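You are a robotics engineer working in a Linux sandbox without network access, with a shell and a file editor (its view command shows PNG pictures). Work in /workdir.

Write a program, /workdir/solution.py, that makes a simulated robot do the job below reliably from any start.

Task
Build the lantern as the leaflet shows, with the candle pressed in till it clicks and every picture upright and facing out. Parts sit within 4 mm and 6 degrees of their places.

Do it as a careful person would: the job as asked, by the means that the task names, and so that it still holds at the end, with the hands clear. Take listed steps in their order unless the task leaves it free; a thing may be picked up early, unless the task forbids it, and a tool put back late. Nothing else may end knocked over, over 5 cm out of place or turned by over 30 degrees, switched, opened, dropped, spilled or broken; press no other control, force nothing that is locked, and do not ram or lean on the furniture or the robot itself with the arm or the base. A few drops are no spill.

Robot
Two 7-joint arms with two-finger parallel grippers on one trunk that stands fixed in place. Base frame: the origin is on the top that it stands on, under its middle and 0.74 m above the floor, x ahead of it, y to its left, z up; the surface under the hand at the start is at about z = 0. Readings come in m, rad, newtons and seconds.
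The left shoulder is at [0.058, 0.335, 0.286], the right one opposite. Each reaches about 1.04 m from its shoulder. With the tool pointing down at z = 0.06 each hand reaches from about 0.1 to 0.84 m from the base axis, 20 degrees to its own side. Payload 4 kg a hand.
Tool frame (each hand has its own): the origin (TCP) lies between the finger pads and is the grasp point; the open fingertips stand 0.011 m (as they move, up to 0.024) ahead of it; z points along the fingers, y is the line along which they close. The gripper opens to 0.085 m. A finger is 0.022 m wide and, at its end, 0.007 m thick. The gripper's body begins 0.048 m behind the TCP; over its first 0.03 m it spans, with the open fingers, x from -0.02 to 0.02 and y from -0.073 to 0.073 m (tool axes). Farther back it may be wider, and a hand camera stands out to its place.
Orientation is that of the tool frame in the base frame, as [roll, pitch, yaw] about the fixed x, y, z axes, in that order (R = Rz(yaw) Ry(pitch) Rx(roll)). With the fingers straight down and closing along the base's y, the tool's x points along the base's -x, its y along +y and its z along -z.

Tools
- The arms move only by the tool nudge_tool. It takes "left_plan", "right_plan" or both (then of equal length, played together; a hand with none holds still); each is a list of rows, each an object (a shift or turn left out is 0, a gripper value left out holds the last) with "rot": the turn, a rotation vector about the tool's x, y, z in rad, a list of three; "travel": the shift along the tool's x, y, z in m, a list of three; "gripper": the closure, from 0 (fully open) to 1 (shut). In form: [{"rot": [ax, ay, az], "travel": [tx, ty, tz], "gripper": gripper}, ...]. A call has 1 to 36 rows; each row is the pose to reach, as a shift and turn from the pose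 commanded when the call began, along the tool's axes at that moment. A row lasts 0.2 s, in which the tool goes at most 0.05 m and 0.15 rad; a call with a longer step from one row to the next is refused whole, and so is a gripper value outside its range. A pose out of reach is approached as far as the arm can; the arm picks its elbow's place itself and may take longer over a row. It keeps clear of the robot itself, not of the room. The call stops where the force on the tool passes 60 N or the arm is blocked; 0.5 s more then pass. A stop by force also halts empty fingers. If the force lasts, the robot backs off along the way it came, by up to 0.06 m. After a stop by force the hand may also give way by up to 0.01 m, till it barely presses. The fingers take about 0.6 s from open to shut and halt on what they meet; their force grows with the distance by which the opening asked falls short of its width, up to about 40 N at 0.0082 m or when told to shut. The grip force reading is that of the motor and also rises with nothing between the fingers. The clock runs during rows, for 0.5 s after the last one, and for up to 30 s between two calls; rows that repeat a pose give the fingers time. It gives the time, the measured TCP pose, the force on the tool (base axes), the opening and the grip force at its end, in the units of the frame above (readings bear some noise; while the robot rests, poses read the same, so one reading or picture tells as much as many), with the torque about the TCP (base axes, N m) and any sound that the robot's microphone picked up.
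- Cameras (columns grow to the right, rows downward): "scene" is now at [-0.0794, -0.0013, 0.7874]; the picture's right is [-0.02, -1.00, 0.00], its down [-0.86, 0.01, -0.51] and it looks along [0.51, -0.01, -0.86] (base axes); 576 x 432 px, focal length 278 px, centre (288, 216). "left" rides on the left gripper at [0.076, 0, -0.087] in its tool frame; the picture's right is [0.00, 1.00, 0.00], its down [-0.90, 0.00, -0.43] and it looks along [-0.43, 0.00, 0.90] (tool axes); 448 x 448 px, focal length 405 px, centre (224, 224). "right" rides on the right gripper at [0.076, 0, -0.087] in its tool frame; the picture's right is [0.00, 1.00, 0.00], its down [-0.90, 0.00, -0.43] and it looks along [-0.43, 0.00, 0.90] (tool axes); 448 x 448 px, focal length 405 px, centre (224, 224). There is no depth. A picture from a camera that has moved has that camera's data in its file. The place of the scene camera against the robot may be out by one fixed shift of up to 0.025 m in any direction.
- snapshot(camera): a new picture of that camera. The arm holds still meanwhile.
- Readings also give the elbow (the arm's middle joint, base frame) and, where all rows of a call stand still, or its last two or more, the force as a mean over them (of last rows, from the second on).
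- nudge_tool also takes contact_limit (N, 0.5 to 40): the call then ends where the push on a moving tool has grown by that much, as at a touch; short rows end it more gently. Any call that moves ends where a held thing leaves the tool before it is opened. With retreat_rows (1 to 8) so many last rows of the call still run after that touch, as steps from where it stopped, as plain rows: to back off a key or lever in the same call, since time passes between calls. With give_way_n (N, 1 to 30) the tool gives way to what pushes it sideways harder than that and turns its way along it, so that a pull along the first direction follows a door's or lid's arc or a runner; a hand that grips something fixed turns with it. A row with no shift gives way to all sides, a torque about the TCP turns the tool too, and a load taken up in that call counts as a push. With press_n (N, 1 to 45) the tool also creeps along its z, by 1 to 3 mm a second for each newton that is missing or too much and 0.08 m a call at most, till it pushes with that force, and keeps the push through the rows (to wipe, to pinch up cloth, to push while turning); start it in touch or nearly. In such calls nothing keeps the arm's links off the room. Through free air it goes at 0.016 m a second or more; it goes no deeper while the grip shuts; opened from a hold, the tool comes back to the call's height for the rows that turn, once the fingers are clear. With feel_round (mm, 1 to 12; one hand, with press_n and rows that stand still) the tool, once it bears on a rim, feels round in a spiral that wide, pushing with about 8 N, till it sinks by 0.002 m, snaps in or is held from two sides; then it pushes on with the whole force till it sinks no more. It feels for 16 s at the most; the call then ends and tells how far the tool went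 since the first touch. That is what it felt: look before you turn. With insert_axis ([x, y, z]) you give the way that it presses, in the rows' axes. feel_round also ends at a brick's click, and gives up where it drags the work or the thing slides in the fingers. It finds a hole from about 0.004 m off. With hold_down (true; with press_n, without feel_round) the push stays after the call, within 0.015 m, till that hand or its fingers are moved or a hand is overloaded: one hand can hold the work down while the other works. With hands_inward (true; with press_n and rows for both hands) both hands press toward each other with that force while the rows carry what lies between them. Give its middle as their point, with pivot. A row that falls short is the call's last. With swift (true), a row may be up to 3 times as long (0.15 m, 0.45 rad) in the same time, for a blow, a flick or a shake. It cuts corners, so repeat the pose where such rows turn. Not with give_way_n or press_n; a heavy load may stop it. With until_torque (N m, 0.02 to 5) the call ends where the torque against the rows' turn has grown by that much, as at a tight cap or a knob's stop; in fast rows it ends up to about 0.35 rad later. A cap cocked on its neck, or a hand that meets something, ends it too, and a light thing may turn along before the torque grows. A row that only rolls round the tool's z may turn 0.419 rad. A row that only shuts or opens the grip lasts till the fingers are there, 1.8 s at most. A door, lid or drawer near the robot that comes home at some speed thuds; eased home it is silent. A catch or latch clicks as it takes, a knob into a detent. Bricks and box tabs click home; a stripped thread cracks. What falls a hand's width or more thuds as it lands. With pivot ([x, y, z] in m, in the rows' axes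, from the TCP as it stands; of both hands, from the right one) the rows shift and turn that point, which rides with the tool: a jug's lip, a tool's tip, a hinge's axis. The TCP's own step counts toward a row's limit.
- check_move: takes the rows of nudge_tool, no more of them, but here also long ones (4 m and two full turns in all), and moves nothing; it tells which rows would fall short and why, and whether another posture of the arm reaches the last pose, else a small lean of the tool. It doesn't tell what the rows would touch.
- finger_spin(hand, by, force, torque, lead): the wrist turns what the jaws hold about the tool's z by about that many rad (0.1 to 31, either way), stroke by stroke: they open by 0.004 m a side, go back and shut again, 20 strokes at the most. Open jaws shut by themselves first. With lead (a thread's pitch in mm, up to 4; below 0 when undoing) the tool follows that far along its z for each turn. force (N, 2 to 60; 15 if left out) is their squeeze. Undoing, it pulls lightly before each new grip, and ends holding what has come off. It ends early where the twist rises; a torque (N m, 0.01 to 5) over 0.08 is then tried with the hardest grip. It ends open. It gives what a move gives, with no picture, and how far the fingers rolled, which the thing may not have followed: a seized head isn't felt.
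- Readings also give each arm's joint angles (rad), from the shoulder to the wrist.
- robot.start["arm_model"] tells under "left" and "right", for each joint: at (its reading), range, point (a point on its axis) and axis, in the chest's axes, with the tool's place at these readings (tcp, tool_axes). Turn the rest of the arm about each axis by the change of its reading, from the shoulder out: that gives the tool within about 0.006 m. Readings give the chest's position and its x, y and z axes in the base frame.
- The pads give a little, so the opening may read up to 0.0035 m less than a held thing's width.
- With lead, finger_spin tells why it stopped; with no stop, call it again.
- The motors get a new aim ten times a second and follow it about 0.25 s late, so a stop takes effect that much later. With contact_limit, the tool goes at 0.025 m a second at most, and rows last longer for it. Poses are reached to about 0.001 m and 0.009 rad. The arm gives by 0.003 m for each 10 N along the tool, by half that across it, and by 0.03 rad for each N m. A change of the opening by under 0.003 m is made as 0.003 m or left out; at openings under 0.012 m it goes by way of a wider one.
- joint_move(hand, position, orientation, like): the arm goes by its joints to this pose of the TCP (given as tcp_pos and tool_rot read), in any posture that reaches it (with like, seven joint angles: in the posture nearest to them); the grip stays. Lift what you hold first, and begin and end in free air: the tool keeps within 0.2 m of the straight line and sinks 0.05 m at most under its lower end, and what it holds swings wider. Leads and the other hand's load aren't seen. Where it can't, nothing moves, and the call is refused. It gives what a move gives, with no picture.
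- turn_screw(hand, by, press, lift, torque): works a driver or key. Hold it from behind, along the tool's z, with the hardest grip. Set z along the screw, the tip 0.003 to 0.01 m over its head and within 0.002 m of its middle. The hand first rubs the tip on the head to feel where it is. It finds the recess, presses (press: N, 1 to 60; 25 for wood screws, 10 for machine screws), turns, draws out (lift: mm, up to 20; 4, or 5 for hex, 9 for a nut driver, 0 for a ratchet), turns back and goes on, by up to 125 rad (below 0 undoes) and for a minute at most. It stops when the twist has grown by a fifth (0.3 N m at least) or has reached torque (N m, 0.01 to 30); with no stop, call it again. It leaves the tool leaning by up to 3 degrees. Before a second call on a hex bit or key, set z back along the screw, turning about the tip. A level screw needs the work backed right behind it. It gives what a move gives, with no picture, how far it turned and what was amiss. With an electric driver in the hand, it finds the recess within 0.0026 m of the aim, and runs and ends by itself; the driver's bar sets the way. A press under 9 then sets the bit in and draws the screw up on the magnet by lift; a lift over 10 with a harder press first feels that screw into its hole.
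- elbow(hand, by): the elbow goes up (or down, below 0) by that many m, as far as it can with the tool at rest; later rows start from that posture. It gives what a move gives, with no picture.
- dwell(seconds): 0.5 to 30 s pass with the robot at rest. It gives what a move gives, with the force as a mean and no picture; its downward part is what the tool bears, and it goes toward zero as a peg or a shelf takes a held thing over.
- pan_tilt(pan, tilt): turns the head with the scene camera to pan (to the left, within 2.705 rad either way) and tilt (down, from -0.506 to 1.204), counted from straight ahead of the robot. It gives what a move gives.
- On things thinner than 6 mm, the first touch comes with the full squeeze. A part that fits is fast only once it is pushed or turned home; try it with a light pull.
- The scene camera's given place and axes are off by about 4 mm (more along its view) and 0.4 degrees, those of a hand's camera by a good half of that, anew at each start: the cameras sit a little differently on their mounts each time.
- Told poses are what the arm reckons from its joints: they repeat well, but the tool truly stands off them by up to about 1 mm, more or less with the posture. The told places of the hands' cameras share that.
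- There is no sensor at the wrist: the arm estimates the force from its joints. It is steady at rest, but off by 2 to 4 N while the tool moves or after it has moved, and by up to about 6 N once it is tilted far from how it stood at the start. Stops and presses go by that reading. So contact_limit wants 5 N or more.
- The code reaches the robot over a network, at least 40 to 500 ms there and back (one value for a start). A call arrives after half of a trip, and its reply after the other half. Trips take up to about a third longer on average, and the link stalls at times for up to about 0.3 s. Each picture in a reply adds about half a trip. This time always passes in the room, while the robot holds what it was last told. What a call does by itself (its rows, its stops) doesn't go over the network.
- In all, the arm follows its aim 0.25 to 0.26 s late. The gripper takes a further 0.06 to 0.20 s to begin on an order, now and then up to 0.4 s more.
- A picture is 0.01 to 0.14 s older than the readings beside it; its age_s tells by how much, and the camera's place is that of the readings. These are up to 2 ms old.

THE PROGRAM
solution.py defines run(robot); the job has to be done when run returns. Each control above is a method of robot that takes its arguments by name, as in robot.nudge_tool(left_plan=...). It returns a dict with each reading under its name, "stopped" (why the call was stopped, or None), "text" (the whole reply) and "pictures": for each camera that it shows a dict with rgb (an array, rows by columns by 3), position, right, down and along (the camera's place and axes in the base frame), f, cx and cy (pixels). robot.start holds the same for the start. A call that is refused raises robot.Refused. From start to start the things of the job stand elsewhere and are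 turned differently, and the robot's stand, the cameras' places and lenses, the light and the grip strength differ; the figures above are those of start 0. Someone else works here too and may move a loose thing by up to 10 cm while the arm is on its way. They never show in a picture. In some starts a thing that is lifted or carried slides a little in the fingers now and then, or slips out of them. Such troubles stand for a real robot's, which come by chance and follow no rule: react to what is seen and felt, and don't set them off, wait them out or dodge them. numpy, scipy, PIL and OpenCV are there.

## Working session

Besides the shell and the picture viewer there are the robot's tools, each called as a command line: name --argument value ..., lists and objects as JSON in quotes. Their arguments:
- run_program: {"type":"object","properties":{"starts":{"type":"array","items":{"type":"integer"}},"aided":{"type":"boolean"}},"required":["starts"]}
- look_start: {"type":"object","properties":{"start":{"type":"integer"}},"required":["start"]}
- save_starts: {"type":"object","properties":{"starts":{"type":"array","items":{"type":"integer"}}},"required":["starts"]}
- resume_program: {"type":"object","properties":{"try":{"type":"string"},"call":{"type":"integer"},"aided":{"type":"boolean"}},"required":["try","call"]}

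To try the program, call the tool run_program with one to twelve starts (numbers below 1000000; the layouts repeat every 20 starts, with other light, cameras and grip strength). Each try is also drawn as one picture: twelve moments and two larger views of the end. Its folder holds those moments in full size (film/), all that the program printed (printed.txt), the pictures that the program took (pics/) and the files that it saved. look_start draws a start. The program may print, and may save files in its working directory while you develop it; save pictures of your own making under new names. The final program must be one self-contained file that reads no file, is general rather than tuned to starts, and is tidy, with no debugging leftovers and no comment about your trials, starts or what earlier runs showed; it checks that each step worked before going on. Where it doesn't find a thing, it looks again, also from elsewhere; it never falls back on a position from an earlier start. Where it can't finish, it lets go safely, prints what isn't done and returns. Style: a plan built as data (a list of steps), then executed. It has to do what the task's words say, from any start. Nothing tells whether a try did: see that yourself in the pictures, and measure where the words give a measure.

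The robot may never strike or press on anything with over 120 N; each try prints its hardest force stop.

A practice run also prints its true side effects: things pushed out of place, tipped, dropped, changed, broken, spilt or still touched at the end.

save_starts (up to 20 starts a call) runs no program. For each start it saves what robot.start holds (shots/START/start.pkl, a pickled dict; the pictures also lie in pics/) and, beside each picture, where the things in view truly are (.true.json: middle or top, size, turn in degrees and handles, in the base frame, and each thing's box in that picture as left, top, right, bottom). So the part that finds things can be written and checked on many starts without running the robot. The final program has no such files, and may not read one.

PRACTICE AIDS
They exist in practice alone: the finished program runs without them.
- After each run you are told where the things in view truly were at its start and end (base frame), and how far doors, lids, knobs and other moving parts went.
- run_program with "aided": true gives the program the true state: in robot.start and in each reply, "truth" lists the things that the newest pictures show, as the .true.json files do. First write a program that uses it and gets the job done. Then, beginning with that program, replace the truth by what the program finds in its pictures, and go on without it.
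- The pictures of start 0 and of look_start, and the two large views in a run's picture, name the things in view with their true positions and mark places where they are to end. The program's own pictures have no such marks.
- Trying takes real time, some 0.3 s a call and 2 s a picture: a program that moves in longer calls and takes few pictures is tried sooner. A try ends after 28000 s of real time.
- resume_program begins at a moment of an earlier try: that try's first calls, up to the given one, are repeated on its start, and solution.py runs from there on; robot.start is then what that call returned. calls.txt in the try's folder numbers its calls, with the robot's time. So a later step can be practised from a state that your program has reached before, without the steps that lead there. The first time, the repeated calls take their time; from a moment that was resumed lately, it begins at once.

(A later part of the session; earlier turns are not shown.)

```bash
cd /workdir; cat src/a_geom.py src/b_models.py
```

```text
"""Builds the picture lantern from its kit, in the order of the leaflet.

Parts are found by their colour and measured by laying their shapes on the edges in the hand
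cameras' pictures. Each step of PLAN takes one part, sets it in and checks that it sits.
"""
import itertools
from dataclasses import dataclass
from functools import lru_cache
from operator import itemgetter

import cv2
import numpy as np
from scipy.spatial import ConvexHull
from scipy.spatial.transform import Rotation

PI = np.pi
MM = 0.001
QUARTERS = (0.0, PI / 2, PI, -PI / 2)


class Mishap(Exception):
    """A step went wrong in a way that a fresh look may mend."""


class Stuck(Exception):
    """The job cannot go on."""


# ---------------------------------------------------------------- poses (4 x 4 matrices)

def shift(x=0.0, y=0.0, z=0.0):
    T = np.eye(4)
    T[:3, 3] = x, y, z
    return T


def turn(x=0.0, y=0.0, z=0.0):
    T = np.eye(4)
    T[:3, :3] = cv2.Rodrigues(np.array([x, y, z], float))[0]
    return T


def twist(v):
    return shift(*v[:3]) @ turn(*v[3:])


def apply(T, points):
    return points @ T[:3, :3].T + T[:3, 3]


def rotvec(T):
    return Rotation.from_matrix(T[:3, :3]).as_rotvec()


def placed(T, position):
    """The orientation of T at another position."""
    return shift(*(position - T[:3, 3])) @ T


def raised(T, height):
    """T, lifted to that height if it is lower."""
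    return shift(z=max(0.0, height - T[2, 3])) @ T


def norm(v):
    return np.linalg.norm(v, axis=-1)


def wrap(angle, period=2 * PI):
    return (angle + period / 2) % period - period / 2


def lean(tool):
    """The angle by which a tool points away from straight down."""
    return np.arccos(np.clip(-tool[2, 2], -1, 1))


def heading(tool):
    """The turn of a tool about the vertical."""
    return np.arctan2(-tool[1, 0] - tool[0, 1], tool[1, 1] - tool[0, 0])


inv = np.linalg.inv
first = itemgetter(0)
DOWN = turn(y=PI)


# ---------------------------------------------------------------- shapes (given in mm)

def slab(x0, x1, y0, y1, z):
    return [(x0, y0, z), (x1, y0, z), (x1, y1, z), (x0, y1, z)]


def square(half, z, x=0.0, y=0.0):
    return slab(x - half, x + half, y - half, y + half, z)


def circle(radius, z):
    return [(radius * np.cos(a), radius * np.sin(a), z) for a in np.arange(24) * PI / 12]


def box(x0, x1, y0, y1, z0, z1):
    return slab(x0, x1, y0, y1, z0) + slab(x0, x1, y0, y1, z1)


def lathe(*profile):
    return [point for radius, z in profile for point in circle(radius, z)]


def fourfold(points):
    return [apply(turn(z=a), np.array(points, float)) for a in QUARTERS]


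def along(a, b, spacing):
    """Evenly spaced points between a and b."""
    count = max(1, int(norm(b - a) / spacing))
    return a + np.outer(np.arange(count) + 0.5, b - a) / count


class Shape:
    """A union of convex solids. Pictures show the edges of the sharp ones, and the lines."""

    def __init__(self, sharp=(), plain=(), lines=(), spacing=2.0):
        self.corners = [np.array(solid, float) * MM for solid in (*sharp, *plain)]
        self.planes, edges, skin = [], [], []
        for number, corners in enumerate(self.corners):
            hull = ConvexHull(corners)
            self.planes.append(np.unique(hull.equations.round(7), axis=0))
            for i, neighbours in enumerate(hull.neighbors):
                for j in neighbours[neighbours > i]:
                    n1, n2 = hull.equations[i, :3], hull.equations[j, :3]
                    a, b = corners[np.intersect1d(hull.simplices[i], hull.simplices[j])]
                    if n1 @ n2 < 0.9999:
                        skin += [a, b, *along(a, b, max(5 * MM, norm(b - a) / 20))]
                        if number < len(sharp):
                            edges.append((a, b, n1, n2 if n1 @ n2 > 0.8 else -n1))
        for line in lines:
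            ring = np.array(line, float) * MM
            edges += [(a, b, (0, 0, 1), (0, 0, -1)) for a, b in zip(ring, np.roll(ring, 1, 0))]
        rows = []
        for a, b, n1, n2 in edges:
            points = along(a, b, spacing * MM)
            rows += [(point, (b - a) / len(points), n1, n2) for point in points]
        self.points, self.runs, self.left, self.right = np.array(rows).reshape(-1, 4, 3).transpose(1, 0, 2)
        self.skin = np.unique(skin, axis=0)
        self.middle = (self.skin.min(0) + self.skin.max(0)) / 2
        self.radius = norm(self.skin - self.middle).max()

    def hides(self, eye, points):
        """Which sight lines from the eye to the points pass through the shape."""
        hidden = np.zeros(len(points), bool)
        for planes in self.planes:
            out = planes[:, :3] @ eye + planes[:, 3] + 0.02 * MM
            rate = (points - eye) @ planes[:, :3].T
            cross = -out / np.where(np.abs(rate) < 1e-12, 1e-12, rate)
            enter = np.where(rate <= -1e-12, cross, 0.0).max(1)
            leave = np.where(rate <= -1e-12, 1.0, cross).min(1)
            hidden |= enter < np.minimum(leave, 1.0)
        return hidden

    def distance(self, points):
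        """A lower bound of each point's distance from the shape, below 0 inside it."""
        return np.min([(points @ planes[:, :3].T + planes[:, 3]).max(1) for planes in self.planes], axis=0)


@dataclass(eq=False)
class Thing:
    """A shape at a pose in the base frame."""
    shape: Shape
    pose: np.ndarray
    colour: str = ""

    @property
    def middle(self):
        return apply(self.pose, self.shape.middle)

    def gap(self, others):
        """About the least distance to any of the others."""
        least = 0.1
        for other in others:
            if norm(self.middle - other.middle) - self.shape.radius - other.shape.radius < least:
                M = inv(other.pose) @ self.pose
                least = min(least, other.shape.distance(apply(M, self.shape.skin)).min(),
                            self.shape.distance(apply(inv(M), other.shape.skin)).min())
        return least


# ---------------------------------------------------------------- the kit and the gripper

BOARD_TOP = 0.008
HOLE = 42
GROUND = Thing(Shape(plain=[box(-1000, 1000, -1000, 1000, -100, 0)]), np.eye(4))
BOARD = Shape(plain=[box(-150, 150, -380, 380, 0, 8)], lines=[slab(-150, 150, -380, 380, 8)], spacing=8)
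TRUNK = Thing(Shape(plain=[lathe((95, 0), (95, 850))]
                    + [np.add(lathe((65, 0), (65, 360)), (58, y, 0)) for y in (-335, 335)]), np.eye(4))
PARKED_ARM = Shape(plain=[lathe((70, -600), (70, 20))])
LEAFLET_ZONE = Shape(plain=[slab(160, 450, -400, 400, 0) + slab(295, 450, -400, 400, 280)])
BASE = Shape(plain=[square(57.4, 0) + square(57.4, 24) + square(56, 26), lathe((14.9, 26), (14.9, 34))],
             lines=[square(57.6, 25), circle(15, 34), *fourfold(square(5.5, 26, HOLE, HOLE))])
POST = Shape([*fourfold(slab(1.8, 8, 1.8, 8, 18) + slab(1.8, 8, 1.8, 8, 103.5) + slab(3.2, 7.3, 3.2, 7.3, 107.4)),
              square(5, 0) + square(5.4, 18), square(4, 18) + square(4, 107.4)])
PANEL = Shape([box(-1.5, 1.5, -37.5, 37.5, 0, 88)], spacing=1.5)
CANDLE = Shape([lathe((19, 8), (19, 27.8), (17.8, 29)), lathe((10.5, 0), (10.5, 8)),
                lathe((3.2, 29), (6, 35), (4, 44.5), (1, 52))])
ROOF = Shape([square(61, 11) + square(9.5, 41)], spacing=3,
             plain=[*fourfold(box(53, 56, -56, 56, 0, 11)), lathe((9, 41), (9, 58)),
                    lathe((10.8, 58), (10.3, 61), (3, 67))])


def draw_motif():
    """The ink of a panel's picture (two trees, a house, the moon), by z and y + 40 in mm."""
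    ink = np.zeros((88, 80), np.float32)
    for outline in ([(-19, 63), (-28, 20), (-10, 20)], [(-6, 52), (-11, 22), (-1, 22)],
                    [(15, 42), (4, 31), (6, 16), (25, 16), (27, 31)], [(19, 75), (22, 68), (17, 61), (20, 68)]):
        cv2.fillPoly(ink, [np.int32(outline) + [40, 0]], 1.0)
    return cv2.GaussianBlur(ink, (0, 0), 1.5)


MOTIF = draw_motif()


def fingertip(opening):
    """How far the fingertips stand ahead of the TCP."""
    return 0.057 * np.sqrt(1 - ((opening / 2 - 0.005) / 0.057) ** 2) - 0.033


@lru_cache(maxsize=None)
def finger_shape(opening):
    """The fingers in the tool frame at an opening in mm."""
    w, tip = opening / 2, fingertip(opening * MM) / MM
    pad = box(-11, 11, w, w + 7.5, tip - 38, tip)
    link = slab(-14, 14, w + 6, w + 11, tip - 18) + slab(-14, 14, w + 1, w + 19, tip - 44)
    knuckle = slab(-20, 20, w + 1, w + 19, tip - 44) + slab(-20, 20, 5, 70, -80)
    return Shape(plain=[np.array(solid) * [1, side, 1] for solid in (pad, link, knuckle) for side in (1, -1)])


def fingers(tool, opening):
    return Thing(finger_shape(round(opening / MM)), tool)


PALM = Shape(plain=[box(-20, 20, -45, 45, -80, -48), lathe((51, -300), (51, -80)), box(40, 98, -26, 26, -127, -76)])


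def hand(tool, opening):
    """The fingers, and the gripper's body with the wrist and the camera."""
    return [fingers(tool, opening), Thing(PALM, tool)]


def gap(things, others):
    return min(thing.gap(others) for thing in things)


@dataclass(eq=False)
class Grip:
    """A way to hold a part: the tool's pose on it, and the fingers' opening on it and on the way."""
    pose: np.ndarray
    width: float
    opening: float
    cost: float

    @property
    def squeeze(self):
        """The opening to ask for: shut, but gently across a panel, which only the very fingertips hold."""
        return self.width - 0.004 if self.width > 0.07 else 0.0

    def holds(self, opening):
        return (self.width + self.squeeze) / 2 < opening < self.width + 0.004


def grips(pivots, reach, width, opening, headings, tilts, cost=0.0):
    """Grips that tilt about a pivot in the part, which lies that far ahead of the TCP; lengths in mm."""
    return [Grip(turn(z=h) @ shift(*np.multiply(pivot, MM)) @ DOWN @ turn(y=t) @ shift(z=-reach * MM),
                 width * MM, opening * MM, cost)
            for pivot in pivots for h in headings for t in sorted({*tilts, *(-t for t in tilts)})]


def mirrored(*places):
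    """Pivots at these distances to either side and heights."""
    return sorted({(side * x, 0, z) for x, z in places for side in (1, -1)})


@dataclass(eq=False)
class Kind:
    """A kind of part. Its frame stands at its foot, z up; a panel's picture faces its x."""
    name: str
    shape: Shape
    colour: str
    count: int
    turns: tuple        # turns about z that leave it as good as before
    grips: list
    lead: float         # length of the guided way into its seat
    depth: float        # how far past its seat the hand aims; below 0 it slides the rest by itself
    push: float         # force that sets it in
    crown: float        # height of the face that the fingertips may press on
    holder: Shape = None


SLIGHT = (0.0, 0.12, 0.25, 0.4)
ALL_ROUND = SLIGHT + tuple(np.arange(2, 10.5) * PI / 10)
ENDS, FACES, TWELFTHS = (0.0, PI), (PI / 2, -PI / 2), tuple(np.arange(12) * PI / 6)
PANEL_RIM = mirrored((0, 74), (14, 74), (26, 76), (26, 60), (26, 44), (26, 28), (26, 12), (0, 14))
KINDS = {kind.name: kind for kind in (
    Kind("base", BASE, "brown", 1, QUARTERS, [], 0, 0, 0, 0),
    Kind("roof", ROOF, "brown", 1, QUARTERS,
         grips([(0, 0, 59)], 6, 21.6, 50, QUARTERS, SLIGHT + (0.6, 0.8))
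         + grips([(0, 0, 59)], 6, 21.6, 36, TWELFTHS, SLIGHT + (0.6, 0.8), 1)
         + [grip for y, z, reach, tilt in ((54.5, 9.5, 24, PI), (54.5, 5.5, 24, PI - 0.4))
            for grip in grips([(0, y, z)], reach, 3, 14, QUARTERS, (tilt,), 5 - z / 2)
            for grip in (grip, Grip(grip.pose @ turn(z=PI), grip.width, grip.opening, grip.cost))],
         0.008, 0.007, 10, 0.067),
    Kind("post", POST, "brown", 4, QUARTERS,
         grips([(0, 0, 90)], 4, 16, 34, QUARTERS, SLIGHT)
         + [grip for z in (90, 75, 50, 40, 28) for reach in (16, 23) for grip in
            grips([(0, 0, z)], reach, 16, 27, QUARTERS, ALL_ROUND + (0.8,), 0.5 + abs(z - 50) / 100 + reach / 100)],
         0.018, 0.007, 12, 0.1075, Shape(plain=[square(9.5, 0) + square(9.5, 17.9)])),
    Kind("panel", PANEL, "white", 4, (0.0,),
         grips([(0, 0, 74)], 4, 3, 25, FACES, SLIGHT)
         + [grip for reach in (6, 20) for grip in grips(PANEL_RIM, reach, 3, 15, FACES, ALL_ROUND, 1 + reach / 20)]
         + [grip for z in (44, 32, 56, 20, 68, 12) for reach, tilt in ((6, 0), (10.7, 0), (13.4, 0.25), (16.3, 0.5))
            for grip in grips([(0, 0, z)], reach, 75, 84, ENDS, (PI / 2 - tilt, PI / 2 + tilt),
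                              1 + abs(z - 44) / 40 + reach / 10)],
         0.090, -0.020, 12, 0.088, Shape(plain=[box(-4.5, 4.5, -41, 41, 0, 12)])),
    Kind("candle", CANDLE, "white", 1, tuple(np.arange(8) * PI / 4),
         grips([(0, 0, 19)], 10, 38, 66, QUARTERS, SLIGHT)
         + grips([(0, 0, 18)], 12, 38, 50, TWELFTHS, ALL_ROUND, 0.5),
         0.008, 0.012, 25, 0.029, Shape(plain=[lathe((15, 0), (15, 7))])),
)}
```

```bash
cd /workdir; cat src/c_vision.py
```

```text
# ---------------------------------------------------------------- seeing

class View:
    """One picture. With an arm, it takes that arm's camera correction and is partly hidden by its fingers."""

    def __init__(self, picture, arm=None):
        axes = np.array([picture[k] for k in ("right", "down", "along")]).T
        self.told = shift(*picture["position"]) @ turn(*rotvec(axes))
        self.arm = arm
        self.fingers = [fingers(arm.tool, arm.opening)] if arm else []
        self.f, self.centre = picture["f"], np.array([picture["cx"], picture["cy"]]) - 0.5
        rgb = cv2.GaussianBlur(np.asarray(picture["rgb"], np.float32), (0, 0), 0.8)
        self.size = np.array(rgb.shape[1::-1])
        self.contrast = rgb @ np.float32([[0.3, 1.5, 0], [0.4, -1.5, 0.7], [0.3, 0, -0.7]])
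        log = np.log(rgb + 8)
        tone = np.array([log[..., 0] - log[..., 1], log[..., 2] - log[..., 1], log.mean(2)])
        board = tone[0] < np.percentile(tone[0], 2) + 0.12
        red, blue, self.light = tone - np.median(tone[:, board], axis=1)[:, None, None]
        green = red < 0.1
        brown = ~green & (self.light < np.minimum(4 * red - 1.35, 0.35))
        glare = (red > 0.25) & (blue > -0.05) & (self.light < 0.45)
        self.colours = dict(green=green, brown=brown | glare, white=~green & ~brown & (red - blue < 0.28))

    @property
    def camera(self):
        return self.told @ self.arm.mount if self.arm else self.told

    def pixels(self, seen):
        """The pixels of points given in the camera's frame."""
        return self.f * seen[..., :2] / np.maximum(seen[..., 2:], 1e-3) + self.centre

    def project(self, points):
        return self.pixels(apply(inv(self.camera), points))

    def ground(self, pixels, height):
        """Where the sight lines through the pixels meet a level plane."""
        rays = np.c_[(pixels - self.centre) / self.f, np.ones(len(pixels))] @ self.camera[:3, :3].T
        return self.camera[:3, 3] + rays * (height - self.camera[2, 3]) / rays[:, 2:]

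    def read(self, image, points):
        """The values of an image at the points' pixels; outside it, those of its rim."""
        at = np.clip(self.project(points) + 0.5, 0, self.size - 1).astype(int)
        return image[at[..., 1], at[..., 0]]

    def cover(self, things):
        """The pixels that the things may take up."""
        mask = np.zeros(self.light.shape, np.uint8)
        for thing in things:
            for corners in thing.shape.corners:
                seen = apply(inv(self.camera) @ thing.pose, corners)
                if seen[:, 2].max() > 0.01:
                    outline = self.pixels(seen[seen[:, 2] > 0.01]).clip(-4000, 4000)
                    cv2.fillConvexPoly(mask, cv2.convexHull(np.int32(outline.round())), 1)
        return cv2.dilate(mask, np.ones((7, 7), np.uint8)) > 0

    def stray_edges(self, things):
        """The pixels close to edges that the things do not account for."""
        contrast = cv2.morphologyEx(self.light, cv2.MORPH_GRADIENT, np.ones((5, 5), np.uint8))
        known = np.zeros(self.light.shape, np.uint8)
        columns, rows = np.int32(self.project(self.samples(things, [])[0]).round()).T
        known[rows, columns] = 1
        return (contrast > 0.25) & (cv2.dilate(known, np.ones((9, 9), np.uint8)) == 0)

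    def evidence(self, colour, others):
        """1 where something new has that colour, -1 where nothing has, 0 where that can't be told."""
        alike = [thing for thing in others if thing.colour == colour]
        image = np.where(self.colours[colour], 1.0, np.where(self.cover(others), 0.0, -1.0))
        image[self.cover(alike)] = 0
        smooth = [thing for thing in alike if thing.shape in (BASE, ROOF)]
        if smooth:
            image[self.cover(smooth) & self.stray_edges(others) & self.colours[colour]] = 1
        image[self.cover(self.fingers + [thing for thing in alike if thing not in smooth])] = 0
        image = cv2.GaussianBlur(np.float32(image), (0, 0), 1.0)
        image[[0, -1]] = image[:, [0, -1]] = 0
        return image

    def free(self, points, others):
        """Which points lie in the picture and behind none of the others."""
        at = self.project(points)
        free = (at > 4).all(1) & (at < self.size - 5).all(1)
        for other in self.fingers + list(others):
            local = inv(other.pose)
            free[free] = ~other.shape.hides(apply(local, self.camera[:3, 3]), apply(local, points[free]))
        return free

    def samples(self, things, others):
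        """The points and runs of the things' edges that this picture should show."""
        points, runs = [], []
        for thing in things:
            shape = thing.shape
            sight = (inv(thing.pose) @ self.camera)[:3, 3] - shape.points
            outline = (sight * shape.left).sum(1) * (sight * shape.right).sum(1) < 0
            points.append(apply(thing.pose, shape.points[outline]))
            runs.append(shape.runs[outline] @ thing.pose[:3, :3].T)
        points, runs = np.vstack(points), np.vstack(runs)
        free = self.free(points, [*things, *others])
        return points[free], runs[free]

    def match(self, points, runs, M, reach):
        """Find the picture's edge beside each sample; M takes the samples into the camera's frame."""
        at = self.pixels(apply(M, points))
        run = self.pixels(apply(M, points + runs)) - at
        length = norm(run) + 1e-9
        across = run[:, ::-1] * [1, -1] / length[:, None]
        steps = np.arange(-reach - 1, reach + 1.1, 0.5)
        profile = np.mean([cv2.remap(self.contrast, np.float32((at + s * run)[:, None] + steps[:, None] * across[:, None]),
                                     None, cv2.INTER_CUBIC, borderMode=cv2.BORDER_REPLICATE)
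                           for s in (-0.3, 0.0, 0.3)], axis=0)
        slope = norm(profile[:, 2:] - profile[:, :-2])
        before, here, after, steps = slope[:, :-2], slope[:, 1:-1], slope[:, 2:], steps[2:-2]
        merit = np.sqrt(here) * ((here >= before) & (here > after)) * np.exp(-(steps / reach) ** 2)
        best = np.arange(len(at)), merit.argmax(1)
        before, here, after = before[best], here[best], after[best]
        offset = steps[best[1]] + 0.25 * (after - before) / np.maximum(2 * here - before - after, 1e-6)
        length = np.minimum(length, 4.0) / 4
        weight = (merit[best] > 0) * np.clip((here - 2) / 6, 0, 1) * length
        return at + np.clip(offset, -reach, reach)[:, None] * across, across, weight, length


def adjust(things, views, others, to_camera, spread, reaches):
    """Find the numbers x, expected within spread, that lay the things' edges on those of the pictures.

    to_camera(x, view) takes the things into that camera's frame. Also gives the share of edges found.
    """
    spread = np.array(spread, float)
    x = np.zeros(len(spread))
    used = [(view, *view.samples(things, others)) for view in views]
    used = [entry for entry in used if len(entry[1]) >= 20]
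    if not used:
        return x, 0.0
    for reach in reaches:
        found = [view.match(points, runs, to_camera(x * spread, view), reach) for view, points, runs in used]
        target, across, weight, length = map(np.concatenate, zip(*found))

        def miss(x):
            at = [view.pixels(apply(to_camera(x * spread, view), points)) for view, points, _ in used]
            return ((np.vstack(at) - target) * across).sum(1)

        error = miss(x)
        slopes = np.stack([miss(x + 0.01 * unit) - error for unit in np.eye(len(x))], 1) / 0.01
        step = np.zeros(len(x))
        for scale in np.geomspace(reach / 2, 0.5 + reach / 10, 6):
            trust = weight / (1 + ((error + slopes @ step) / scale) ** 2)
            step = -np.linalg.solve(slopes.T * trust @ slopes + np.eye(len(x)), slopes.T @ (trust * error) + x)
        x += step
    return x * spread, float(weight @ np.exp(-miss(x) ** 2) / length.sum())


def fit(things, views, others, frame, spread, reaches=(5, 3, 2, 2)):
    """The move that lays the things, as one body, on the pictures, and the share of their edges found.

    spread holds the doubt in shift along and turn about the axes of frame.
    """
    back = inv(frame)
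    x, share = adjust(things, views, others, lambda x, view: inv(view.camera) @ frame @ twist(x) @ back,
                      spread, reaches)
    return frame @ twist(x) @ back, share


def grid(centre, radius, depth=0.0):
    """Points 5 mm apart round a centre, that far to the sides and that far up and down."""
    axes = [np.arange(-half, half + MM, 0.005) for half in (radius, radius, depth)]
    return centre + np.stack(np.meshgrid(*axes), -1).reshape(-1, 3)


@lru_cache(maxsize=None)
def probes(shape):
    """Points just inside a shape's surface, and points just outside it."""
    rng = np.random.default_rng(0)
    points = rng.uniform(shape.skin.min(0) - 7 * MM, shape.skin.max(0) + 7 * MM, (20000, 3))
    distance = shape.distance(points)
    return points[(distance < 0) & (distance > -4 * MM)][:100], points[(distance > 3 * MM) & (distance < 7 * MM)][:100]


def search(kind, views, others, spots, standing):
    """Likely poses of a part with its middle near one of the spots, best first, by its colour in the pictures."""
    rng = np.random.default_rng(0)
    shape = kind.shape
    maps = [(view, view.evidence(kind.colour, others)) for view in views]

    def merit(R, t):
        inside, outside = (points @ R.as_matrix().transpose(0, 2, 1) + t[:, None]
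                           for points in np.subtract(probes(shape), shape.middle))
        total = sum(view.read(image, inside).mean(1) - 0.5 * view.read(image, outside).clip(0).mean(1)
                    for view, image in maps)
        return total - len(maps) * np.maximum(0, -inside[..., 2].min(1)) / 0.01

    if standing:
        spots = spots * [1, 1, 0] + [0, 0, BOARD_TOP + shape.middle[2]]
    votes = np.array([view.read(cv2.dilate(image, np.ones((5, 5))), spots) for view, image in maps])
    spots = spots[(votes.min(0) > -0.5) & ((votes > 0.5).sum(0) >= min(2, len(maps)))]
    if not len(spots):
        return []
    count = min(40000, 60 * len(spots))
    t = spots[rng.integers(len(spots), size=count)]
    R = Rotation.from_rotvec(rng.uniform(-PI, PI, (count, 1)) * [0, 0, 1])
    if not standing:
        tips = np.where(rng.random((count, 1)) < 0.5, rng.choice(QUARTERS, (count, 1)), rng.uniform(0, PI, (count, 1)))
        spins = np.where(rng.random((count, 1)) < 0.6, 0.0, rng.uniform(-PI, PI, (count, 1)))
        R = R * Rotation.from_rotvec(tips * [0, 1, 0]) * Rotation.from_rotvec(spins * [0, 0, 1])
    scores = np.concatenate([merit(R[i:i + 2000], t[i:i + 2000]) for i in range(0, count, 2000)])
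    chosen = []
    for i in np.argsort(-scores)[:5000]:
        if len(chosen) < 60 and (norm(t[chosen] - t[i]) < 0.03).sum() < (3 if standing else 12):
            chosen.append(i)
    R, t, scores = R[chosen], t[chosen], scores[chosen]
    free = np.array([[1, 1, 0], [0, 0, 1]]) if standing else np.ones((2, 3))
    for size in np.geomspace(0.006, 0.0004, 150):
        moves = rng.normal(0, size, (2, len(t), 3)) * free[:, None] * (rng.random((2, len(t), 3)) < 0.5)
        R2, t2 = Rotation.from_rotvec(moves[1] * 30) * R, t + moves[0]
        scores2 = merit(R2, t2)
        better = scores2 > scores
        R = Rotation.from_quat(np.where(better[:, None], R2.as_quat(), R.as_quat()))
        t, scores = np.where(better[:, None], t2, t), np.maximum(scores, scores2)
    return [shift(*t[i]) @ turn(*R[int(i)].as_rotvec()) @ shift(*-shape.middle)
            for i in np.argsort(-scores) if scores[i] > 0.15]


def shows_holes(pose, view):
    """Whether a view shows the four dark post holes of a base at that pose."""
    holes = np.array([[x, y, 26] for x in (-HOLE, HOLE) for y in (-HOLE, HOLE)]) * MM
    dark = view.read(cv2.erode(view.light, np.ones((7, 7))), apply(pose, holes))
    return np.median(view.read(view.light, apply(pose, holes * [0.65, 0.65, 1])) - dark) > 0.6


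def motif_score(pose, view, others):
    """How well a view shows the motif, upright, on the x face of a panel at that pose: up to 1."""
    eye = (inv(pose) @ view.camera)[:3, 3] - PANEL.middle
    y, z = np.mgrid[-31:32:2, 15:80:2].reshape(2, -1)
    points = apply(pose, np.c_[np.full(len(y), 1.5), y, z] * MM)
    free = view.free(points, others)
    if eye[0] < 0.15 * norm(eye) or free.mean() < 0.4:
        return 0.0
    y, z = y[free], z[free]
    shading = np.linalg.qr(np.c_[y ** 0, y, z, z * z, z ** 3])[0]
    inks = [MOTIF[z + dz, y + dy + 40] for dy in (-2, 0, 2) for dz in (-3, 0, 3)]
    seen, *inks = (v - shading @ (shading.T @ v) for v in (-view.read(view.light, points[free]), *inks))
    return max(seen @ ink / norm(ink) for ink in inks) / np.hypot(norm(seen), 0.02 * np.sqrt(len(y)))


def read_picture(pose, views, others):
    """A panel's pose with its picture upright on its x face, or None if the picture isn't seen."""
    ways = [pose @ flip @ turn(z=a) for flip in (np.eye(4), shift(z=0.088) @ turn(x=PI)) for a in (0, PI)]
    scores = [max((motif_score(way, view, others) for view in views), default=0.0) for way in ways]
    return ways[np.argmax(scores)] if max(scores) > 0.33 else None
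```

```bash
cd /workdir; cat src/d_arm.py
```

```text
# ---------------------------------------------------------------- moving

TRAVEL = 0.26
PARKS = {"left": (0.38, 0.26, 0.30), "right": (0.30, -0.58, 0.30)}
ELBOW_ROOM = {"left": 0.415, "right": 0.70}
EYE, GAZE = np.array([0.076, 0.0, -0.087]), np.array([-0.43, 0.0, 0.903])


class Link:
    """The line to the robot; it keeps the last readings and what has been heard."""

    def __init__(self, robot):
        self.robot, self.readings, self.clicked = robot, robot.start, False

    def call(self, control, tries=1, **arguments):
        try:
            reply = getattr(self.robot, control)(**arguments)
        except self.robot.Refused as refusal:
            if tries > 1:
                return self.call(control, tries - 1, **arguments)
            raise Mishap(f"{control} was refused: {refusal}") from refusal
        if "left_tcp_pos" in reply:
            self.readings = reply
        heard = [line for line in reply["text"].splitlines() if line.startswith("heard")]
        self.clicked |= any("snap" in line or "click" in line for line in heard)
        return reply


class Arm:
    """One arm with its gripper and camera."""

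    def __init__(self, link, name):
        self.link, self.name, self.side = link, name, 1 if name == "left" else -1
        start = link.robot.start
        model = {key: np.array(start["arm_model"][name][key], float)
                 for key in ("at", "range", "point", "axis", "tcp", "tool_axes")}
        chest = shift(*start["chest position"]) @ turn(*rotvec(np.array(start["chest axes"]).T))
        self.rest, self.limits = model["at"], model["range"]
        self.points = apply(chest, model["point"])
        self.axes = model["axis"] @ chest[:3, :3].T / norm(model["axis"])[:, None]
        self.rest_tool = chest @ shift(*model["tcp"]) @ turn(*rotvec(model["tool_axes"].T))
        self.home = shift(*PARKS[name]) @ turn(z=self.side * PI / 2) @ DOWN
        self.aim = self.tool            # the pose last commanded
        self.mount = np.eye(4)          # the camera's true pose against its told one
        self.held = self.grip = None    # the part in the hand, and how it was taken
        self.grasp = None               # its pose in the tool frame
        self.pickup = None              # where the tool took it, if it stood upright there

    @property
    def tool(self):
        readings = self.link.readings
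        angles = Rotation.from_euler("xyz", readings[self.name + "_tool_rot"])
        return shift(*readings[self.name + "_tcp_pos"]) @ turn(*angles.as_rotvec())

    @property
    def opening(self):
        return float(np.clip(self.link.readings[self.name + "_grip_width"], 0, 0.085))

    @property
    def hand(self):
        return hand(self.tool, self.opening)

    def forward(self, angles):
        """The tool's pose and the joints' points and axes at these joint angles."""
        T, points, axes = np.eye(4), [], []
        for point, axis, angle in zip(self.points, self.axes, angles - self.rest):
            points.append(apply(T, point))
            axes.append(T[:3, :3] @ axis)
            T = T @ shift(*point) @ turn(*axis * angle) @ shift(*-point)
        return T @ self.rest_tool, np.array(points), np.array(axes)

    def swing(self, T):
        """The first and last joint's angles for a tool pose, with the elbow up."""
        x, y, _ = T[:3, 3] - 0.31 * T[:3, 2] - self.points[0]
        shoulder = np.arctan2(-self.side * y, x)
        return shoulder, wrap(PI - self.side * heading(T) - shoulder)

    def posture(self, T):
        """Joint angles that reach a pose with the elbow up and the arm not far out to the side, or None."""
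        shoulder, wrist = self.swing(T)
        angles = np.array([shoulder, 0.5, 0.0, 1.7, 0.0, 0.9, wrist])
        for _ in range(40):
            tool, points, axes = self.forward(angles)
            error = np.r_[T[:3, 3] - tool[:3, 3], 0.3 * rotvec(T @ inv(tool)), -0.05 * angles[2]]
            if norm(error) < 2e-4:
                inside = (angles > self.limits[:, 0] + 0.04) & (angles < self.limits[:, 1] - 0.04)
                tucked = (self.side * points[:, 1]).max() < ELBOW_ROOM[self.name]
                return angles if inside.all() and abs(angles[6]) < 2.8 and tucked else None
            slopes = np.vstack([np.cross(axes, tool[:3, 3] - points).T, 0.3 * axes.T, 0.05 * np.eye(7)[2]])
            step = np.linalg.solve(slopes.T @ slopes + 1e-5 * np.eye(7), slopes.T @ error)
            angles = angles + step * min(1.0, 0.4 / np.abs(step).max())
        return None

    def reaches(self, *poses):
        return all(self.posture(T) is not None for T in poses)

    def route(self, start, goal, step):
        """Poses on the straight way to a goal, turning the way round that the wrist allows."""
        spin = self.side * (sum(self.swing(start)) - sum(self.swing(goal)))
        tip = Rotation.align_vectors([goal[:3, 2]], [start[:3, 2]])[0].as_rotvec()
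        roll = wrap(rotvec(inv(turn(*tip) @ start) @ goal)[2] + spin) - spin
        way = goal[:3, 3] - start[:3, 3]
        count = int(max(norm(way) / step, (abs(roll) + norm(tip)) / 0.13)) + 1
        return [placed(turn(*s * tip) @ start @ turn(z=s * roll), start[:3, 3] + s * way)
                for s in np.arange(1, count + 1) / count]

    def send(self, poses, **options):
        """Play poses as rows. Tells why the tool did not get to the last one, if it did not."""
        moves = [inv(self.aim) @ T for T in poses]
        rows = [{"travel": move[:3, 3].tolist(), "rot": rotvec(move).tolist()} for move in moves]
        stopped = self.link.call("nudge_tool", **{self.name + "_plan": rows}, **options)["stopped"]
        miss = inv(self.tool) @ poses[-1]
        if not stopped and (norm(miss[:3, 3]) > 0.02 or norm(rotvec(miss)) > 0.08):
            stopped = "out of reach"
        self.aim = self.tool if stopped else poses[-1]
        self.check_hold()
        return stopped

    def glide(self, goal, step=0.03):
        """Go to a pose in a straight line."""
        poses = self.route(self.aim, goal, step)
        for i in range(0, len(poses), 18):
            stopped = self.send(poses[i:i + 18])
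            if stopped:
                raise Mishap(f"the {self.name} arm fell short: {stopped}")

    def slide(self, way, step=0.03):
        """Shift the tool along the base's axes."""
        self.glide(shift(*way) @ self.aim, step)

    def feel(self, way, force):
        """Shift the tool slowly till it pushes with that force. Tells whether it came to that."""
        start, way = self.aim, np.array(way, float)
        count = min(36, int(norm(way) / 0.004) + 1)
        stopped = self.send([shift(*way * i / count) @ start for i in range(1, count + 1)], contact_limit=force)
        if stopped:
            self.aim = shift(*way * (way @ (self.tool - start)[:3, 3]) / (way @ way)) @ start
        return bool(stopped)

    @property
    def safe_height(self):
        return TRAVEL + 0.06 * bool(self.held)

    def rise(self):
        """Lift the hand to the height of travel, or as near it as the arm gets."""
        if self.aim[2, 3] < self.safe_height - 0.02:
            stopped = self.send(self.route(self.aim, raised(self.aim, self.safe_height), 0.03))
            if stopped and self.aim[2, 3] < 0.2:
                raise Mishap(f"the {self.name} arm could not rise: {stopped}")

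    def jump(self, T):
        """Go to above a pose, high over everything: by the joints, or else in a straight line."""
        T = next((raised(T, z) for z in (self.safe_height, TRAVEL) if self.reaches(raised(T, z))), None)
        if T is None:
            raise Mishap(f"the {self.name} arm cannot reach there")
        self.rise()
        try:
            stopped = self.link.call("joint_move", tries=2, hand=self.name, position=T[:3, 3].tolist(),
                                     orientation=Rotation.from_matrix(T[:3, :3]).as_euler("xyz").tolist(),
                                     like=self.posture(T).tolist())["stopped"]
        except Mishap:
            return self.glide(T)
        self.aim = self.tool if stopped else T
        self.check_hold()
        if stopped:
            raise Mishap(f"the {self.name} arm was stopped: {stopped}")

    def park(self):
        if norm((self.tool - self.home)[:3, 3]) > 0.03:
            self.jump(self.home)

    def set_opening(self, opening):
        self.link.call("nudge_tool", **{self.name + "_plan": [{"gripper": float(1 - min(opening / 0.085, 1))}]})

    def check_hold(self):
        """Keep the held part's pose up to date, and notice when it has gone."""
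        part = self.held
        if part:
            part.pose = self.tool @ self.grasp
            if not self.grip.holds(min(self.opening, self.grip.width)):
                self.held, part.lost = None, True
                raise Mishap(f"the {part.kind.name} slipped out of the {self.name} hand")

    def look(self):
        return View(self.link.call("snapshot", camera=self.name)["pictures"][self.name], self)

    def vantages(self, point, distance, count, obstacles, like=DOWN):
        """Up to count poses, spread round a point, from which the camera looks at it. The tool points like that."""
        poses = [placed(like, point) @ turn(z=a) @ shift(*-EYE - distance * GAZE) for a in TWELFTHS]
        poses = [T for T in poses if self.reaches(T, raised(T, TRAVEL)) and gap(hand(T, 0.085), obstacles) > 0.015]
        poses.sort(key=lambda T: -sum(self.swing(T)))
        return [poses[i] for i in sorted({int((k + 0.5) * len(poses) / count) for k in range(count)})] if poses else []

    def look_from(self, poses):
        """Pictures, with the fingers wide open, from those of the poses that the arm gets to."""
        views, near = [], False
        for T in poses:
            try:
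                if not near:
                    self.jump(T)
                if self.opening < 0.08:
                    self.set_opening(0.085)
                self.glide(T, step=0.04)
                views.append(self.look())
                near = True
            except Mishap:
                near = False
        return views
```

```bash
cd /workdir; sed -n 1,370p src/e_job.py
```

```text
# ---------------------------------------------------------------- the job

@dataclass(eq=False)
class Part(Thing):
    """A part of the kit, as far as it is known."""
    kind: Kind = None
    lost: bool = False
    oriented: bool = True       # false for a panel whose picture has not been seen
    tries: tuple = ()           # the arms and tool poses with which it has been reached for
    strokes: tuple = ()         # the ways in which it has been pushed or dragged


@dataclass
class Step:
    """Set a part of a kind into its seat, which is given in the frame of the lantern's base."""
    name: str
    kind: str
    seat: np.ndarray


@dataclass
class Choice:
    """Which arm takes a part by which grip, and the seat turned to suit it; none if it is to be passed on."""
    arm: Arm
    grip: Grip
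    seat: np.ndarray


def corner(x, y):
    return shift(x * HOLE * MM, y * HOLE * MM, 0.008)


def wall(facing):
    return turn(z=facing) @ shift(HOLE * MM, 0, 0.026)


PLAN = [
    Step("candle", "candle", shift(z=0.027)),
    Step("front right post", "post", corner(-1, -1)),
    Step("back right post", "post", corner(1, -1)),
    Step("front left post", "post", corner(-1, 1)),
    Step("back left post", "post", corner(1, 1)),
    Step("back panel", "panel", wall(0)),
    Step("left panel", "panel", wall(PI / 2)),
    Step("right panel", "panel", wall(-PI / 2)),
    Step("front panel", "panel", wall(PI)),
    Step("roof", "roof", shift(z=0.108)),
]

ATTEMPTS = 12
HOVER = 0.02
APPROACH = 0.055
WRIST = np.array([0.0, 0.0, -0.31])
GOOD_FIT = 0.4
TRIAL_OFFSETS = [(0, 0), (0, 0), (1.5, 0), (-1.5, 0), (0, 1.5), (0, -1.5)]
PASSING_COST = 6


def level(T, period):
    """A standing thing's pose, flat on the board and turned as little as its symmetry allows."""
    return shift(T[0, 3], T[1, 3], BOARD_TOP) @ turn(z=wrap(np.arctan2(T[1, 0], T[0, 0]), period))


def likenesses(kind, standing):
    """Changes of pose that a part's outline hardly shows."""
    about = shift(*kind.shape.middle)
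    spins = [turn(z=a) for a in np.arange(4) * PI / 8] if kind.name == "post" else [np.eye(4)]
    tip = {"post": PI, "candle": PI, "panel": PI / 2}.get(kind.name)
    tips = [np.eye(4)] + ([about @ turn(x=tip) @ inv(about)] if tip and not standing else [])
    return [a @ b for a in tips for b in spins]


def refine(kind, guess, views, others, standing):
    """The share of its edges found and the pose of a part, fitted from a guess."""
    tilt = 0.03 if kind.name == "panel" else 0.003
    spread = [0.004, 0.004, 1e-5, tilt, tilt, 0.1] if standing else [0.004] * 3 + [0.1] * 3
    fits = []
    for pose in (guess @ likeness for likeness in likenesses(kind, standing)):
        for reaches in ((6, 4, 3), (3, 2)):
            hiding = others + ([Thing(kind.holder, pose)] if standing and kind.holder else [])
            frame = pose if standing else pose @ shift(*kind.shape.middle)
            move, share = fit([Thing(kind.shape, pose)], views, hiding, frame, spread, reaches)
            pose = move @ pose
        fits.append((share, pose))
    return max(fits, key=first)


def best_fit(shape, guesses, views, others, spread, reaches):
    """The share of edges found and the pose of the shape's best fit from any of the guessed poses."""
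    fits = []
    for guess in guesses:
        thing = Thing(shape, guess)
        move, share = fit([thing], views, others, shift(*thing.middle), spread, reaches)
        fits.append((share, move @ guess))
    return max(fits, key=first)


def polish(kind, pose, views, others):
    """The share of edges found and the pose of a part, after trying nearby and alike poses till none fits better."""
    changes = [shift(*size * way) for size in (0.004, -0.004) for way in np.eye(3)]
    changes += [likeness @ shift(z=z) for likeness in likenesses(kind, False) for z in (0, 0.015, -0.015)]
    share, last = 0.0, -1.0
    while share > last + 0.01:
        last, guesses = share, [pose @ change for change in changes]
        share, pose = best_fit(kind.shape, guesses, views, others, [0.003] * 3 + [0.05] * 3, (6, 4, 3, 2, 2))
    return share, pose


def recognise(kind, views, others, spots, standing, count=1, least=GOOD_FIT):
    """Up to count poses of parts of that kind near the spots, the best fitting first."""
    def near(T, poses):
        return [P for P in poses if norm(apply(T, kind.shape.middle) - apply(P, kind.shape.middle)) < 0.03]

    tried, fits, poses = [], [], []
    for guess in search(kind, views, others, spots, standing) if views else []:
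        rivals, marks = near(guess, tried), apply(guess, kind.shape.skin)
        if (len(tried) < count + 5 and len(rivals) < 4
                and not near(guess, [pose for share, pose in fits if share > (0.6 if standing else 0.8)])
                and all(kind.shape.distance(apply(inv(T), marks)).max() > 0.004 for T in rivals)):
            tried.append(guess)
            fits.append(refine(kind, guess, views, others, standing))
    for share, pose in sorted(fits, key=first, reverse=True):
        if share > least and not near(pose, poses):
            poses.append(pose)
    return poses[:count]


def leaves_room(giving, width, grip, margin):
    """Whether a hand at that pose on a part lets the other come in for a grip, and can then open and go."""
    leaving = [thing for wider, back in ((0, 0), (0.012, 0), (0.012, 0.03))
               for thing in hand(giving @ shift(z=-back), min(width + wider, 0.085))]
    return all(gap(hand(grip.pose @ shift(z=-back), grip.opening), leaving) > margin for back in (0, 0.03, APPROACH))


class Builder:
    """Knows where everything is, and carries out the steps."""

    def __init__(self, robot):
        self.link = Link(robot)
        self.arms = [Arm(self.link, "right"), Arm(self.link, "left")]
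        self.board = self.base = None
        self.fixtures, self.loose, self.built = [], [], []

    # ------------------------------------------------------------ what stands where

    def things(self, *without):
        every = [self.base, *self.built, *self.loose, *self.fixtures]
        return [t for t in every if t and t not in without and not getattr(t, "lost", False)]

    def other(self, arm):
        return self.arms[1 - self.arms.index(arm)]

    def scenery(self, arm, *without):
        """What may hide a part from this arm's camera."""
        return self.things(*without) + self.other(arm).hand

    def obstacles(self, arm, *without):
        """What this arm has to keep away from, but for the ground."""
        parked = Thing(PARKED_ARM, self.other(arm).home)
        return self.things(*without) + [TRUNK, parked, Thing(LEAFLET_ZONE, self.board.pose)]

    def look_round(self, point, distance, count=3, arm=None):
        """Pictures of a point from several sides, by the given arm or else the better placed one."""
        arms = [arm] if arm else sorted(self.arms, key=lambda a: -a.side * (point[1] + 0.1))
        options = [(a, a.vantages(point, distance, count, self.obstacles(a))) for a in arms]
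        arm, poses = max(options, key=lambda option: len(option[1]))
        if not self.other(arm).held:
            self.other(arm).park()
        return arm.look_from(poses)

    def spots(self, centre, radius, depth=0.0, margin=0.0):
        """Points round a centre that lie over the board, or within a margin of it but short of the leaflet."""
        spots = grid(centre, radius, depth)
        x, y, z = apply(inv(self.board.pose), spots).T
        return spots[(x > -0.14 - margin) & (x < min(0.14 + margin, 0.18)) & (np.abs(y) < 0.37 + margin) & (z > 0)]

    def find_board(self):
        """The kit board and the likely places of the lantern's base, from the head camera."""
        for pan, tilt in ((0.0, 1.05), (0.4, 0.95), (-0.4, 0.95), (0.0, 0.75)):
            self.link.call("pan_tilt", pan=pan, tilt=tilt)
            view = View(self.link.call("snapshot", camera="scene")["pictures"]["scene"])
            green = cv2.morphologyEx(np.uint8(view.colours["green"]), cv2.MORPH_OPEN, np.ones((3, 3)))
            for outline in cv2.findContours(green, cv2.RETR_EXTERNAL, cv2.CHAIN_APPROX_NONE)[0]:
                rim = np.float32(view.ground(outline[:, 0], BOARD_TOP)[:, :2])
                centre, (length, width), angle = cv2.minAreaRect(rim)
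                if abs(min(length, width) - 0.30) < 0.06 and abs(max(length, width) - 0.76) < 0.12:
                    yaw = wrap(np.radians(angle) + PI / 2 * (length > width), PI)
                    self.board = Thing(BOARD, shift(*centre) @ turn(z=yaw))
                    guesses = search(KINDS["base"], [view], [], self.spots(self.board.middle, 0.4), True)
                    return [T[:3, 3] for T in guesses] + [self.board.middle]
        raise Stuck("the kit board is not in sight")

    def find_base(self, guesses):
        """Look at the likely places till the base is there."""
        seen = []
        for guess in guesses:
            if all(norm(guess - place) > 0.06 for place in seen):
                seen.append(guess)
                for view in self.look_round(guess, 0.32, 2, self.arms[0]):
                    for pose in recognise(KINDS["base"], [view], [], self.spots(guess, 0.12), True, 2, 0.3):
                        if shows_holes(pose, view):
                            return Thing(BASE, level(pose, PI / 2), "brown")
        raise Mishap("the lantern's base is not in sight")

    def calibrate(self, arm):
        """Find how a hand camera sits on its mount, from pictures of the base. Gives those of the kit."""
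        near = self.look_round(apply(self.base.pose, np.array([0, 0, 0.026])), 0.24, 4, arm)
        far = self.look_round(apply(self.board.pose, np.array([0, 0.2 * arm.side, 0.03])), 0.45, 3, arm)
        frame = self.base.pose

        def to_camera(x, view):
            return inv(view.told @ twist(x[:6])) @ frame @ twist(x[6:]) @ inv(frame)

        spread = [0.003] * 3 + [0.005] * 3 + [0.01, 0.01, 0.0002, 0.0005, 0.0005, 0.05]
        x, share = adjust([self.base], near + far, [], to_camera, spread, (16, 10, 6, 4, 3, 2, 2))
        if share < 0.6 or len(near) < 3:
            raise Mishap("the base was not where it had been")
        arm.mount, self.base.pose = twist(x[:6]), level(frame @ twist(x[6:]), PI / 2)
        return far

    def find_parts(self, kind, views):
        """Take down the parts of a kind that stand on the board and are not known yet."""
        missing = kind.count - sum(part.kind is kind for part in self.loose)
        spots = self.spots(self.board.middle, 0.4)
        for pose in recognise(kind, views, self.things(), spots, True, missing, 0.5) if missing else []:
            if Thing(kind.shape, pose).gap(self.things()) > 0:
                self.fixtures += [Thing(kind.holder, level(pose, 2 * PI))] if kind.holder else []
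                self.loose.append(Part(kind.shape, pose, kind.colour, kind))
                self.note(self.loose[-1], pose, views)

    def survey(self):
        """Find the board, the base and every part."""
        for arm in self.arms:
            arm.park()
        self.base, self.fixtures, self.loose = None, [], []
        self.base = self.find_base(self.find_board())
        views = [view for arm in self.arms for view in self.calibrate(arm)]
        spread = [0.02, 0.02, 0.0005, 0.001, 0.001, 0.03]
        move, share = fit([self.board], views, [], self.board.pose, spread, (40, 20, 10, 5, 3))
        if share > GOOD_FIT:
            self.board.pose = move @ self.board.pose
        kinds = list(KINDS.values())[1:]
        for y in (None, 0.25, -0.25, 0.0):
            if len(self.loose) < len(PLAN):
                views = views if y is None else self.look_round(apply(self.board.pose, np.array([0, y, 0.03])), 0.4, 4)
                for kind in kinds:
                    self.find_parts(kind, views)
        for kind in kinds:
            missing = kind.count - sum(part.kind is kind for part in self.loose)
            self.loose += [Part(kind.shape, self.board.pose, kind.colour, kind, lost=True) for _ in range(missing)]
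        return True

    def note(self, part, pose, views):
        """Take down a part's pose; for a panel, also which way its picture stands."""
        if part.kind.name == "panel":
            upright = read_picture(pose, views, self.things(part))
            part.oriented = upright is not None
            pose = upright if part.oriented else pose
        if part.kind.name == "candle":
            lying = abs(pose[2, 2]) < 0.95
            pose = pose @ turn(z=np.arctan2(pose[2, 1], pose[2, 0]) if lying else np.arctan2(pose[0, 1], pose[0, 0]))
        part.pose, part.lost = pose, False

    def find_again(self, part):
        """Look for a part round its last known place, then all over the table."""
        sweep = [apply(self.board.pose, np.array([x, y, 0])) for x in (0, -0.15) for y in (0, -0.3, 0.3)]
        for place in [part.middle * [1, 1, 0], *sweep]:
            views = self.look_round(place + [0, 0, 0.02], 0.45)
            self.follow_base(views)
            others = self.things(part)
            for margin in (0.02, 0.3):
                spots = self.spots(place + [0, 0, 0.079], 0.25, 0.075, margin)
                for guess in recognise(part.kind, views, others, spots, False, 2, 0.3):
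                    middle = apply(guess, part.shape.middle)
                    close = self.look_round(middle, 0.28)
                    poses = [guess, *recognise(part.kind, close, others, grid(middle, 0.03, 0.03), False, 1, 0.2)]
                    share, pose = max((polish(part.kind, pose, close, others) for pose in poses), key=first)
                    if share > 0.55 and abs(Thing(part.shape, pose).gap([*others, self.board, GROUND])) < 0.008:
                        return self.note(part, pose, close + views)
        raise Mishap(f"the {part.kind.name} is nowhere in sight")

    def follow_base(self, views, *hiding):
        """Measure the base, with all that is built on it, anew. Tells whether the pictures show it."""
        lantern = [self.base, *self.built]
        others = self.things(*lantern, *hiding) + list(hiding)
        frame = level(self.base.pose, 2 * PI)
        move, share = fit(lantern, views, others, frame, [0.002, 0.002, 0.0003, 0.001, 0.001, 0.015], (8, 5, 3, 2, 2))
        if share >= GOOD_FIT:
            self.move_lantern(level(move @ frame, 2 * PI))
        return share >= GOOD_FIT

    def find_lantern(self, arm):
        """Look for the base with this arm, when it is no longer where it stood."""
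        old = self.base.pose
        others = self.things(self.base, *self.built)
        for place in (self.base.middle, *(apply(self.board.pose, np.array([0, y, 0.02])) for y in (-0.2, 0.2))):
            self.other(arm).park()
            views = self.look_round(place, 0.42, 3, arm)
            for pose in recognise(KINDS["base"], views, others, self.spots(place, 0.2), True, 2, 0.3):
                self.move_lantern(old @ level(inv(old) @ pose, PI / 2) @ shift(z=-BOARD_TOP))
                if self.follow_base(views):
                    return arm.park()
            self.move_lantern(old)
        raise Mishap("the lantern's base is no longer in sight")

    def move_lantern(self, pose):
        move = pose @ inv(self.base.pose)
        for thing in (self.base, *self.built):
            thing.pose = move @ thing.pose

    # ------------------------------------------------------------ choosing how to take a part

    def is_clear(self, arm, part, tool, opening, margin):
        """Whether the hand has room at a pose; its fingertips may just bear on the ground."""
        (tips, palm), ground, obstacles = hand(tool, opening), [self.board, GROUND], self.obstacles(arm, part)
        return tips.gap(ground) > -2.2 * MM and tips.gap(obstacles) > margin and palm.gap(obstacles + ground) > margin

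    def can_take(self, arm, part, grip, tight):
        """Whether an arm can get a grip on a part and lift it, with room to spare unless it may be tight."""
        tool, margin, lift = part.pose @ grip.pose, (0.7 if tight else 4) * MM, 0.22 if tight else 0.28
        way = [tool @ shift(z=-back) for back in (0, 0.015, 0.035, APPROACH, 2 * APPROACH)]
        return (all(self.is_clear(arm, part, T, grip.opening, margin) for T in way)
                and self.is_clear(arm, part, tool, grip.width, 0.0)
                and gap(hand(tool, grip.opening), [part]) > 0.5 * MM
                and arm.reaches(tool, way[-1], raised(way[-1], TRAVEL), raised(tool, lift)))

    def seating(self, arm, part, step, grip):
        """The step's seat, turned so that an arm can set the part in from a grip, or None."""
        def cost(seat):
            tool = self.base.pose @ seat @ grip.pose
            return 0.2 * abs(arm.swing(tool)[1]) - 10 * tool[:3, 0] @ (self.base.middle - tool[:3, 3])

        for seat in sorted((step.seat @ turn(z=angle) for angle in part.kind.turns), key=cost):
            tool = self.base.pose @ shift(z=max(0.0, -part.kind.depth)) @ seat @ grip.pose
            if self.is_clear(arm, part, tool, grip.opening, 2.5 * MM) and arm.reaches(tool, raised(tool, TRAVEL)):
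                return seat
        return None

    def offers(self, giver, giving, taking):
        """Poses in the air for a part that two tools hold at these poses, so that each leans to its own side."""
        half = np.arccos(np.clip(giving[:3, 2] @ taking[:3, 2], -1, 1)) / 2
        aim = np.array([0, -giver.side * np.sin(half), -np.cos(half)])
        R = Rotation.align_vectors([aim, aim * [1, -1, 1], [0, 0, 1]],
                                   [giving[:3, 2], taking[:3, 2], giving[:3, 0]], [1, 1, 0.01])[0]
        sides = sorted(self.base.middle[1] + np.array([-0.14, 0.14]), key=lambda y: abs(y + 0.07))
        for point in [(0.38, sides[0], 0.22), (0.40, -0.05, 0.28), (0.42, sides[1], 0.22)]:
            for yaw, pitch in itertools.product((0, 0.35, -0.35), repeat=2):
                yield shift(*point) @ turn(z=yaw) @ turn(y=pitch) @ turn(*R.as_rotvec()) @ shift(*-giving[:3, 3])

    def meeting(self, giver, part, step, giving, width):
        """Where an arm with its tool at that pose on a part can offer it, and how the other takes it; or None."""
        taker = self.other(giver)
        tops = sorted((g for g in part.kind.grips if lean(g.pose) < 0.45), key=lambda g: g.cost + 3 * lean(g.pose))
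        free = (grip for grip in tops[:150] if leaves_room(giving, width, grip, 4 * MM))
        for grip in itertools.islice(free, 4):
            seat = self.seating(taker, part, step, grip)
            for pose in self.offers(giver, giving, grip.pose) if seat is not None else ():
                if all(arm.reaches(T, T @ shift(z=-0.16), raised(T, TRAVEL))
                       and self.is_clear(arm, part, T, 0.085, 0.02)
                       for arm, T in ((giver, pose @ giving), (taker, pose @ grip.pose))):
                    return pose, Choice(taker, grip, seat)
        return None

    def choose(self, part, step):
        """The easiest way to take a part, to set it in or to pass it on; or None."""
        options = []
        for arm, grip in itertools.product(self.arms, part.kind.grips):
            tool = part.pose @ grip.pose
```

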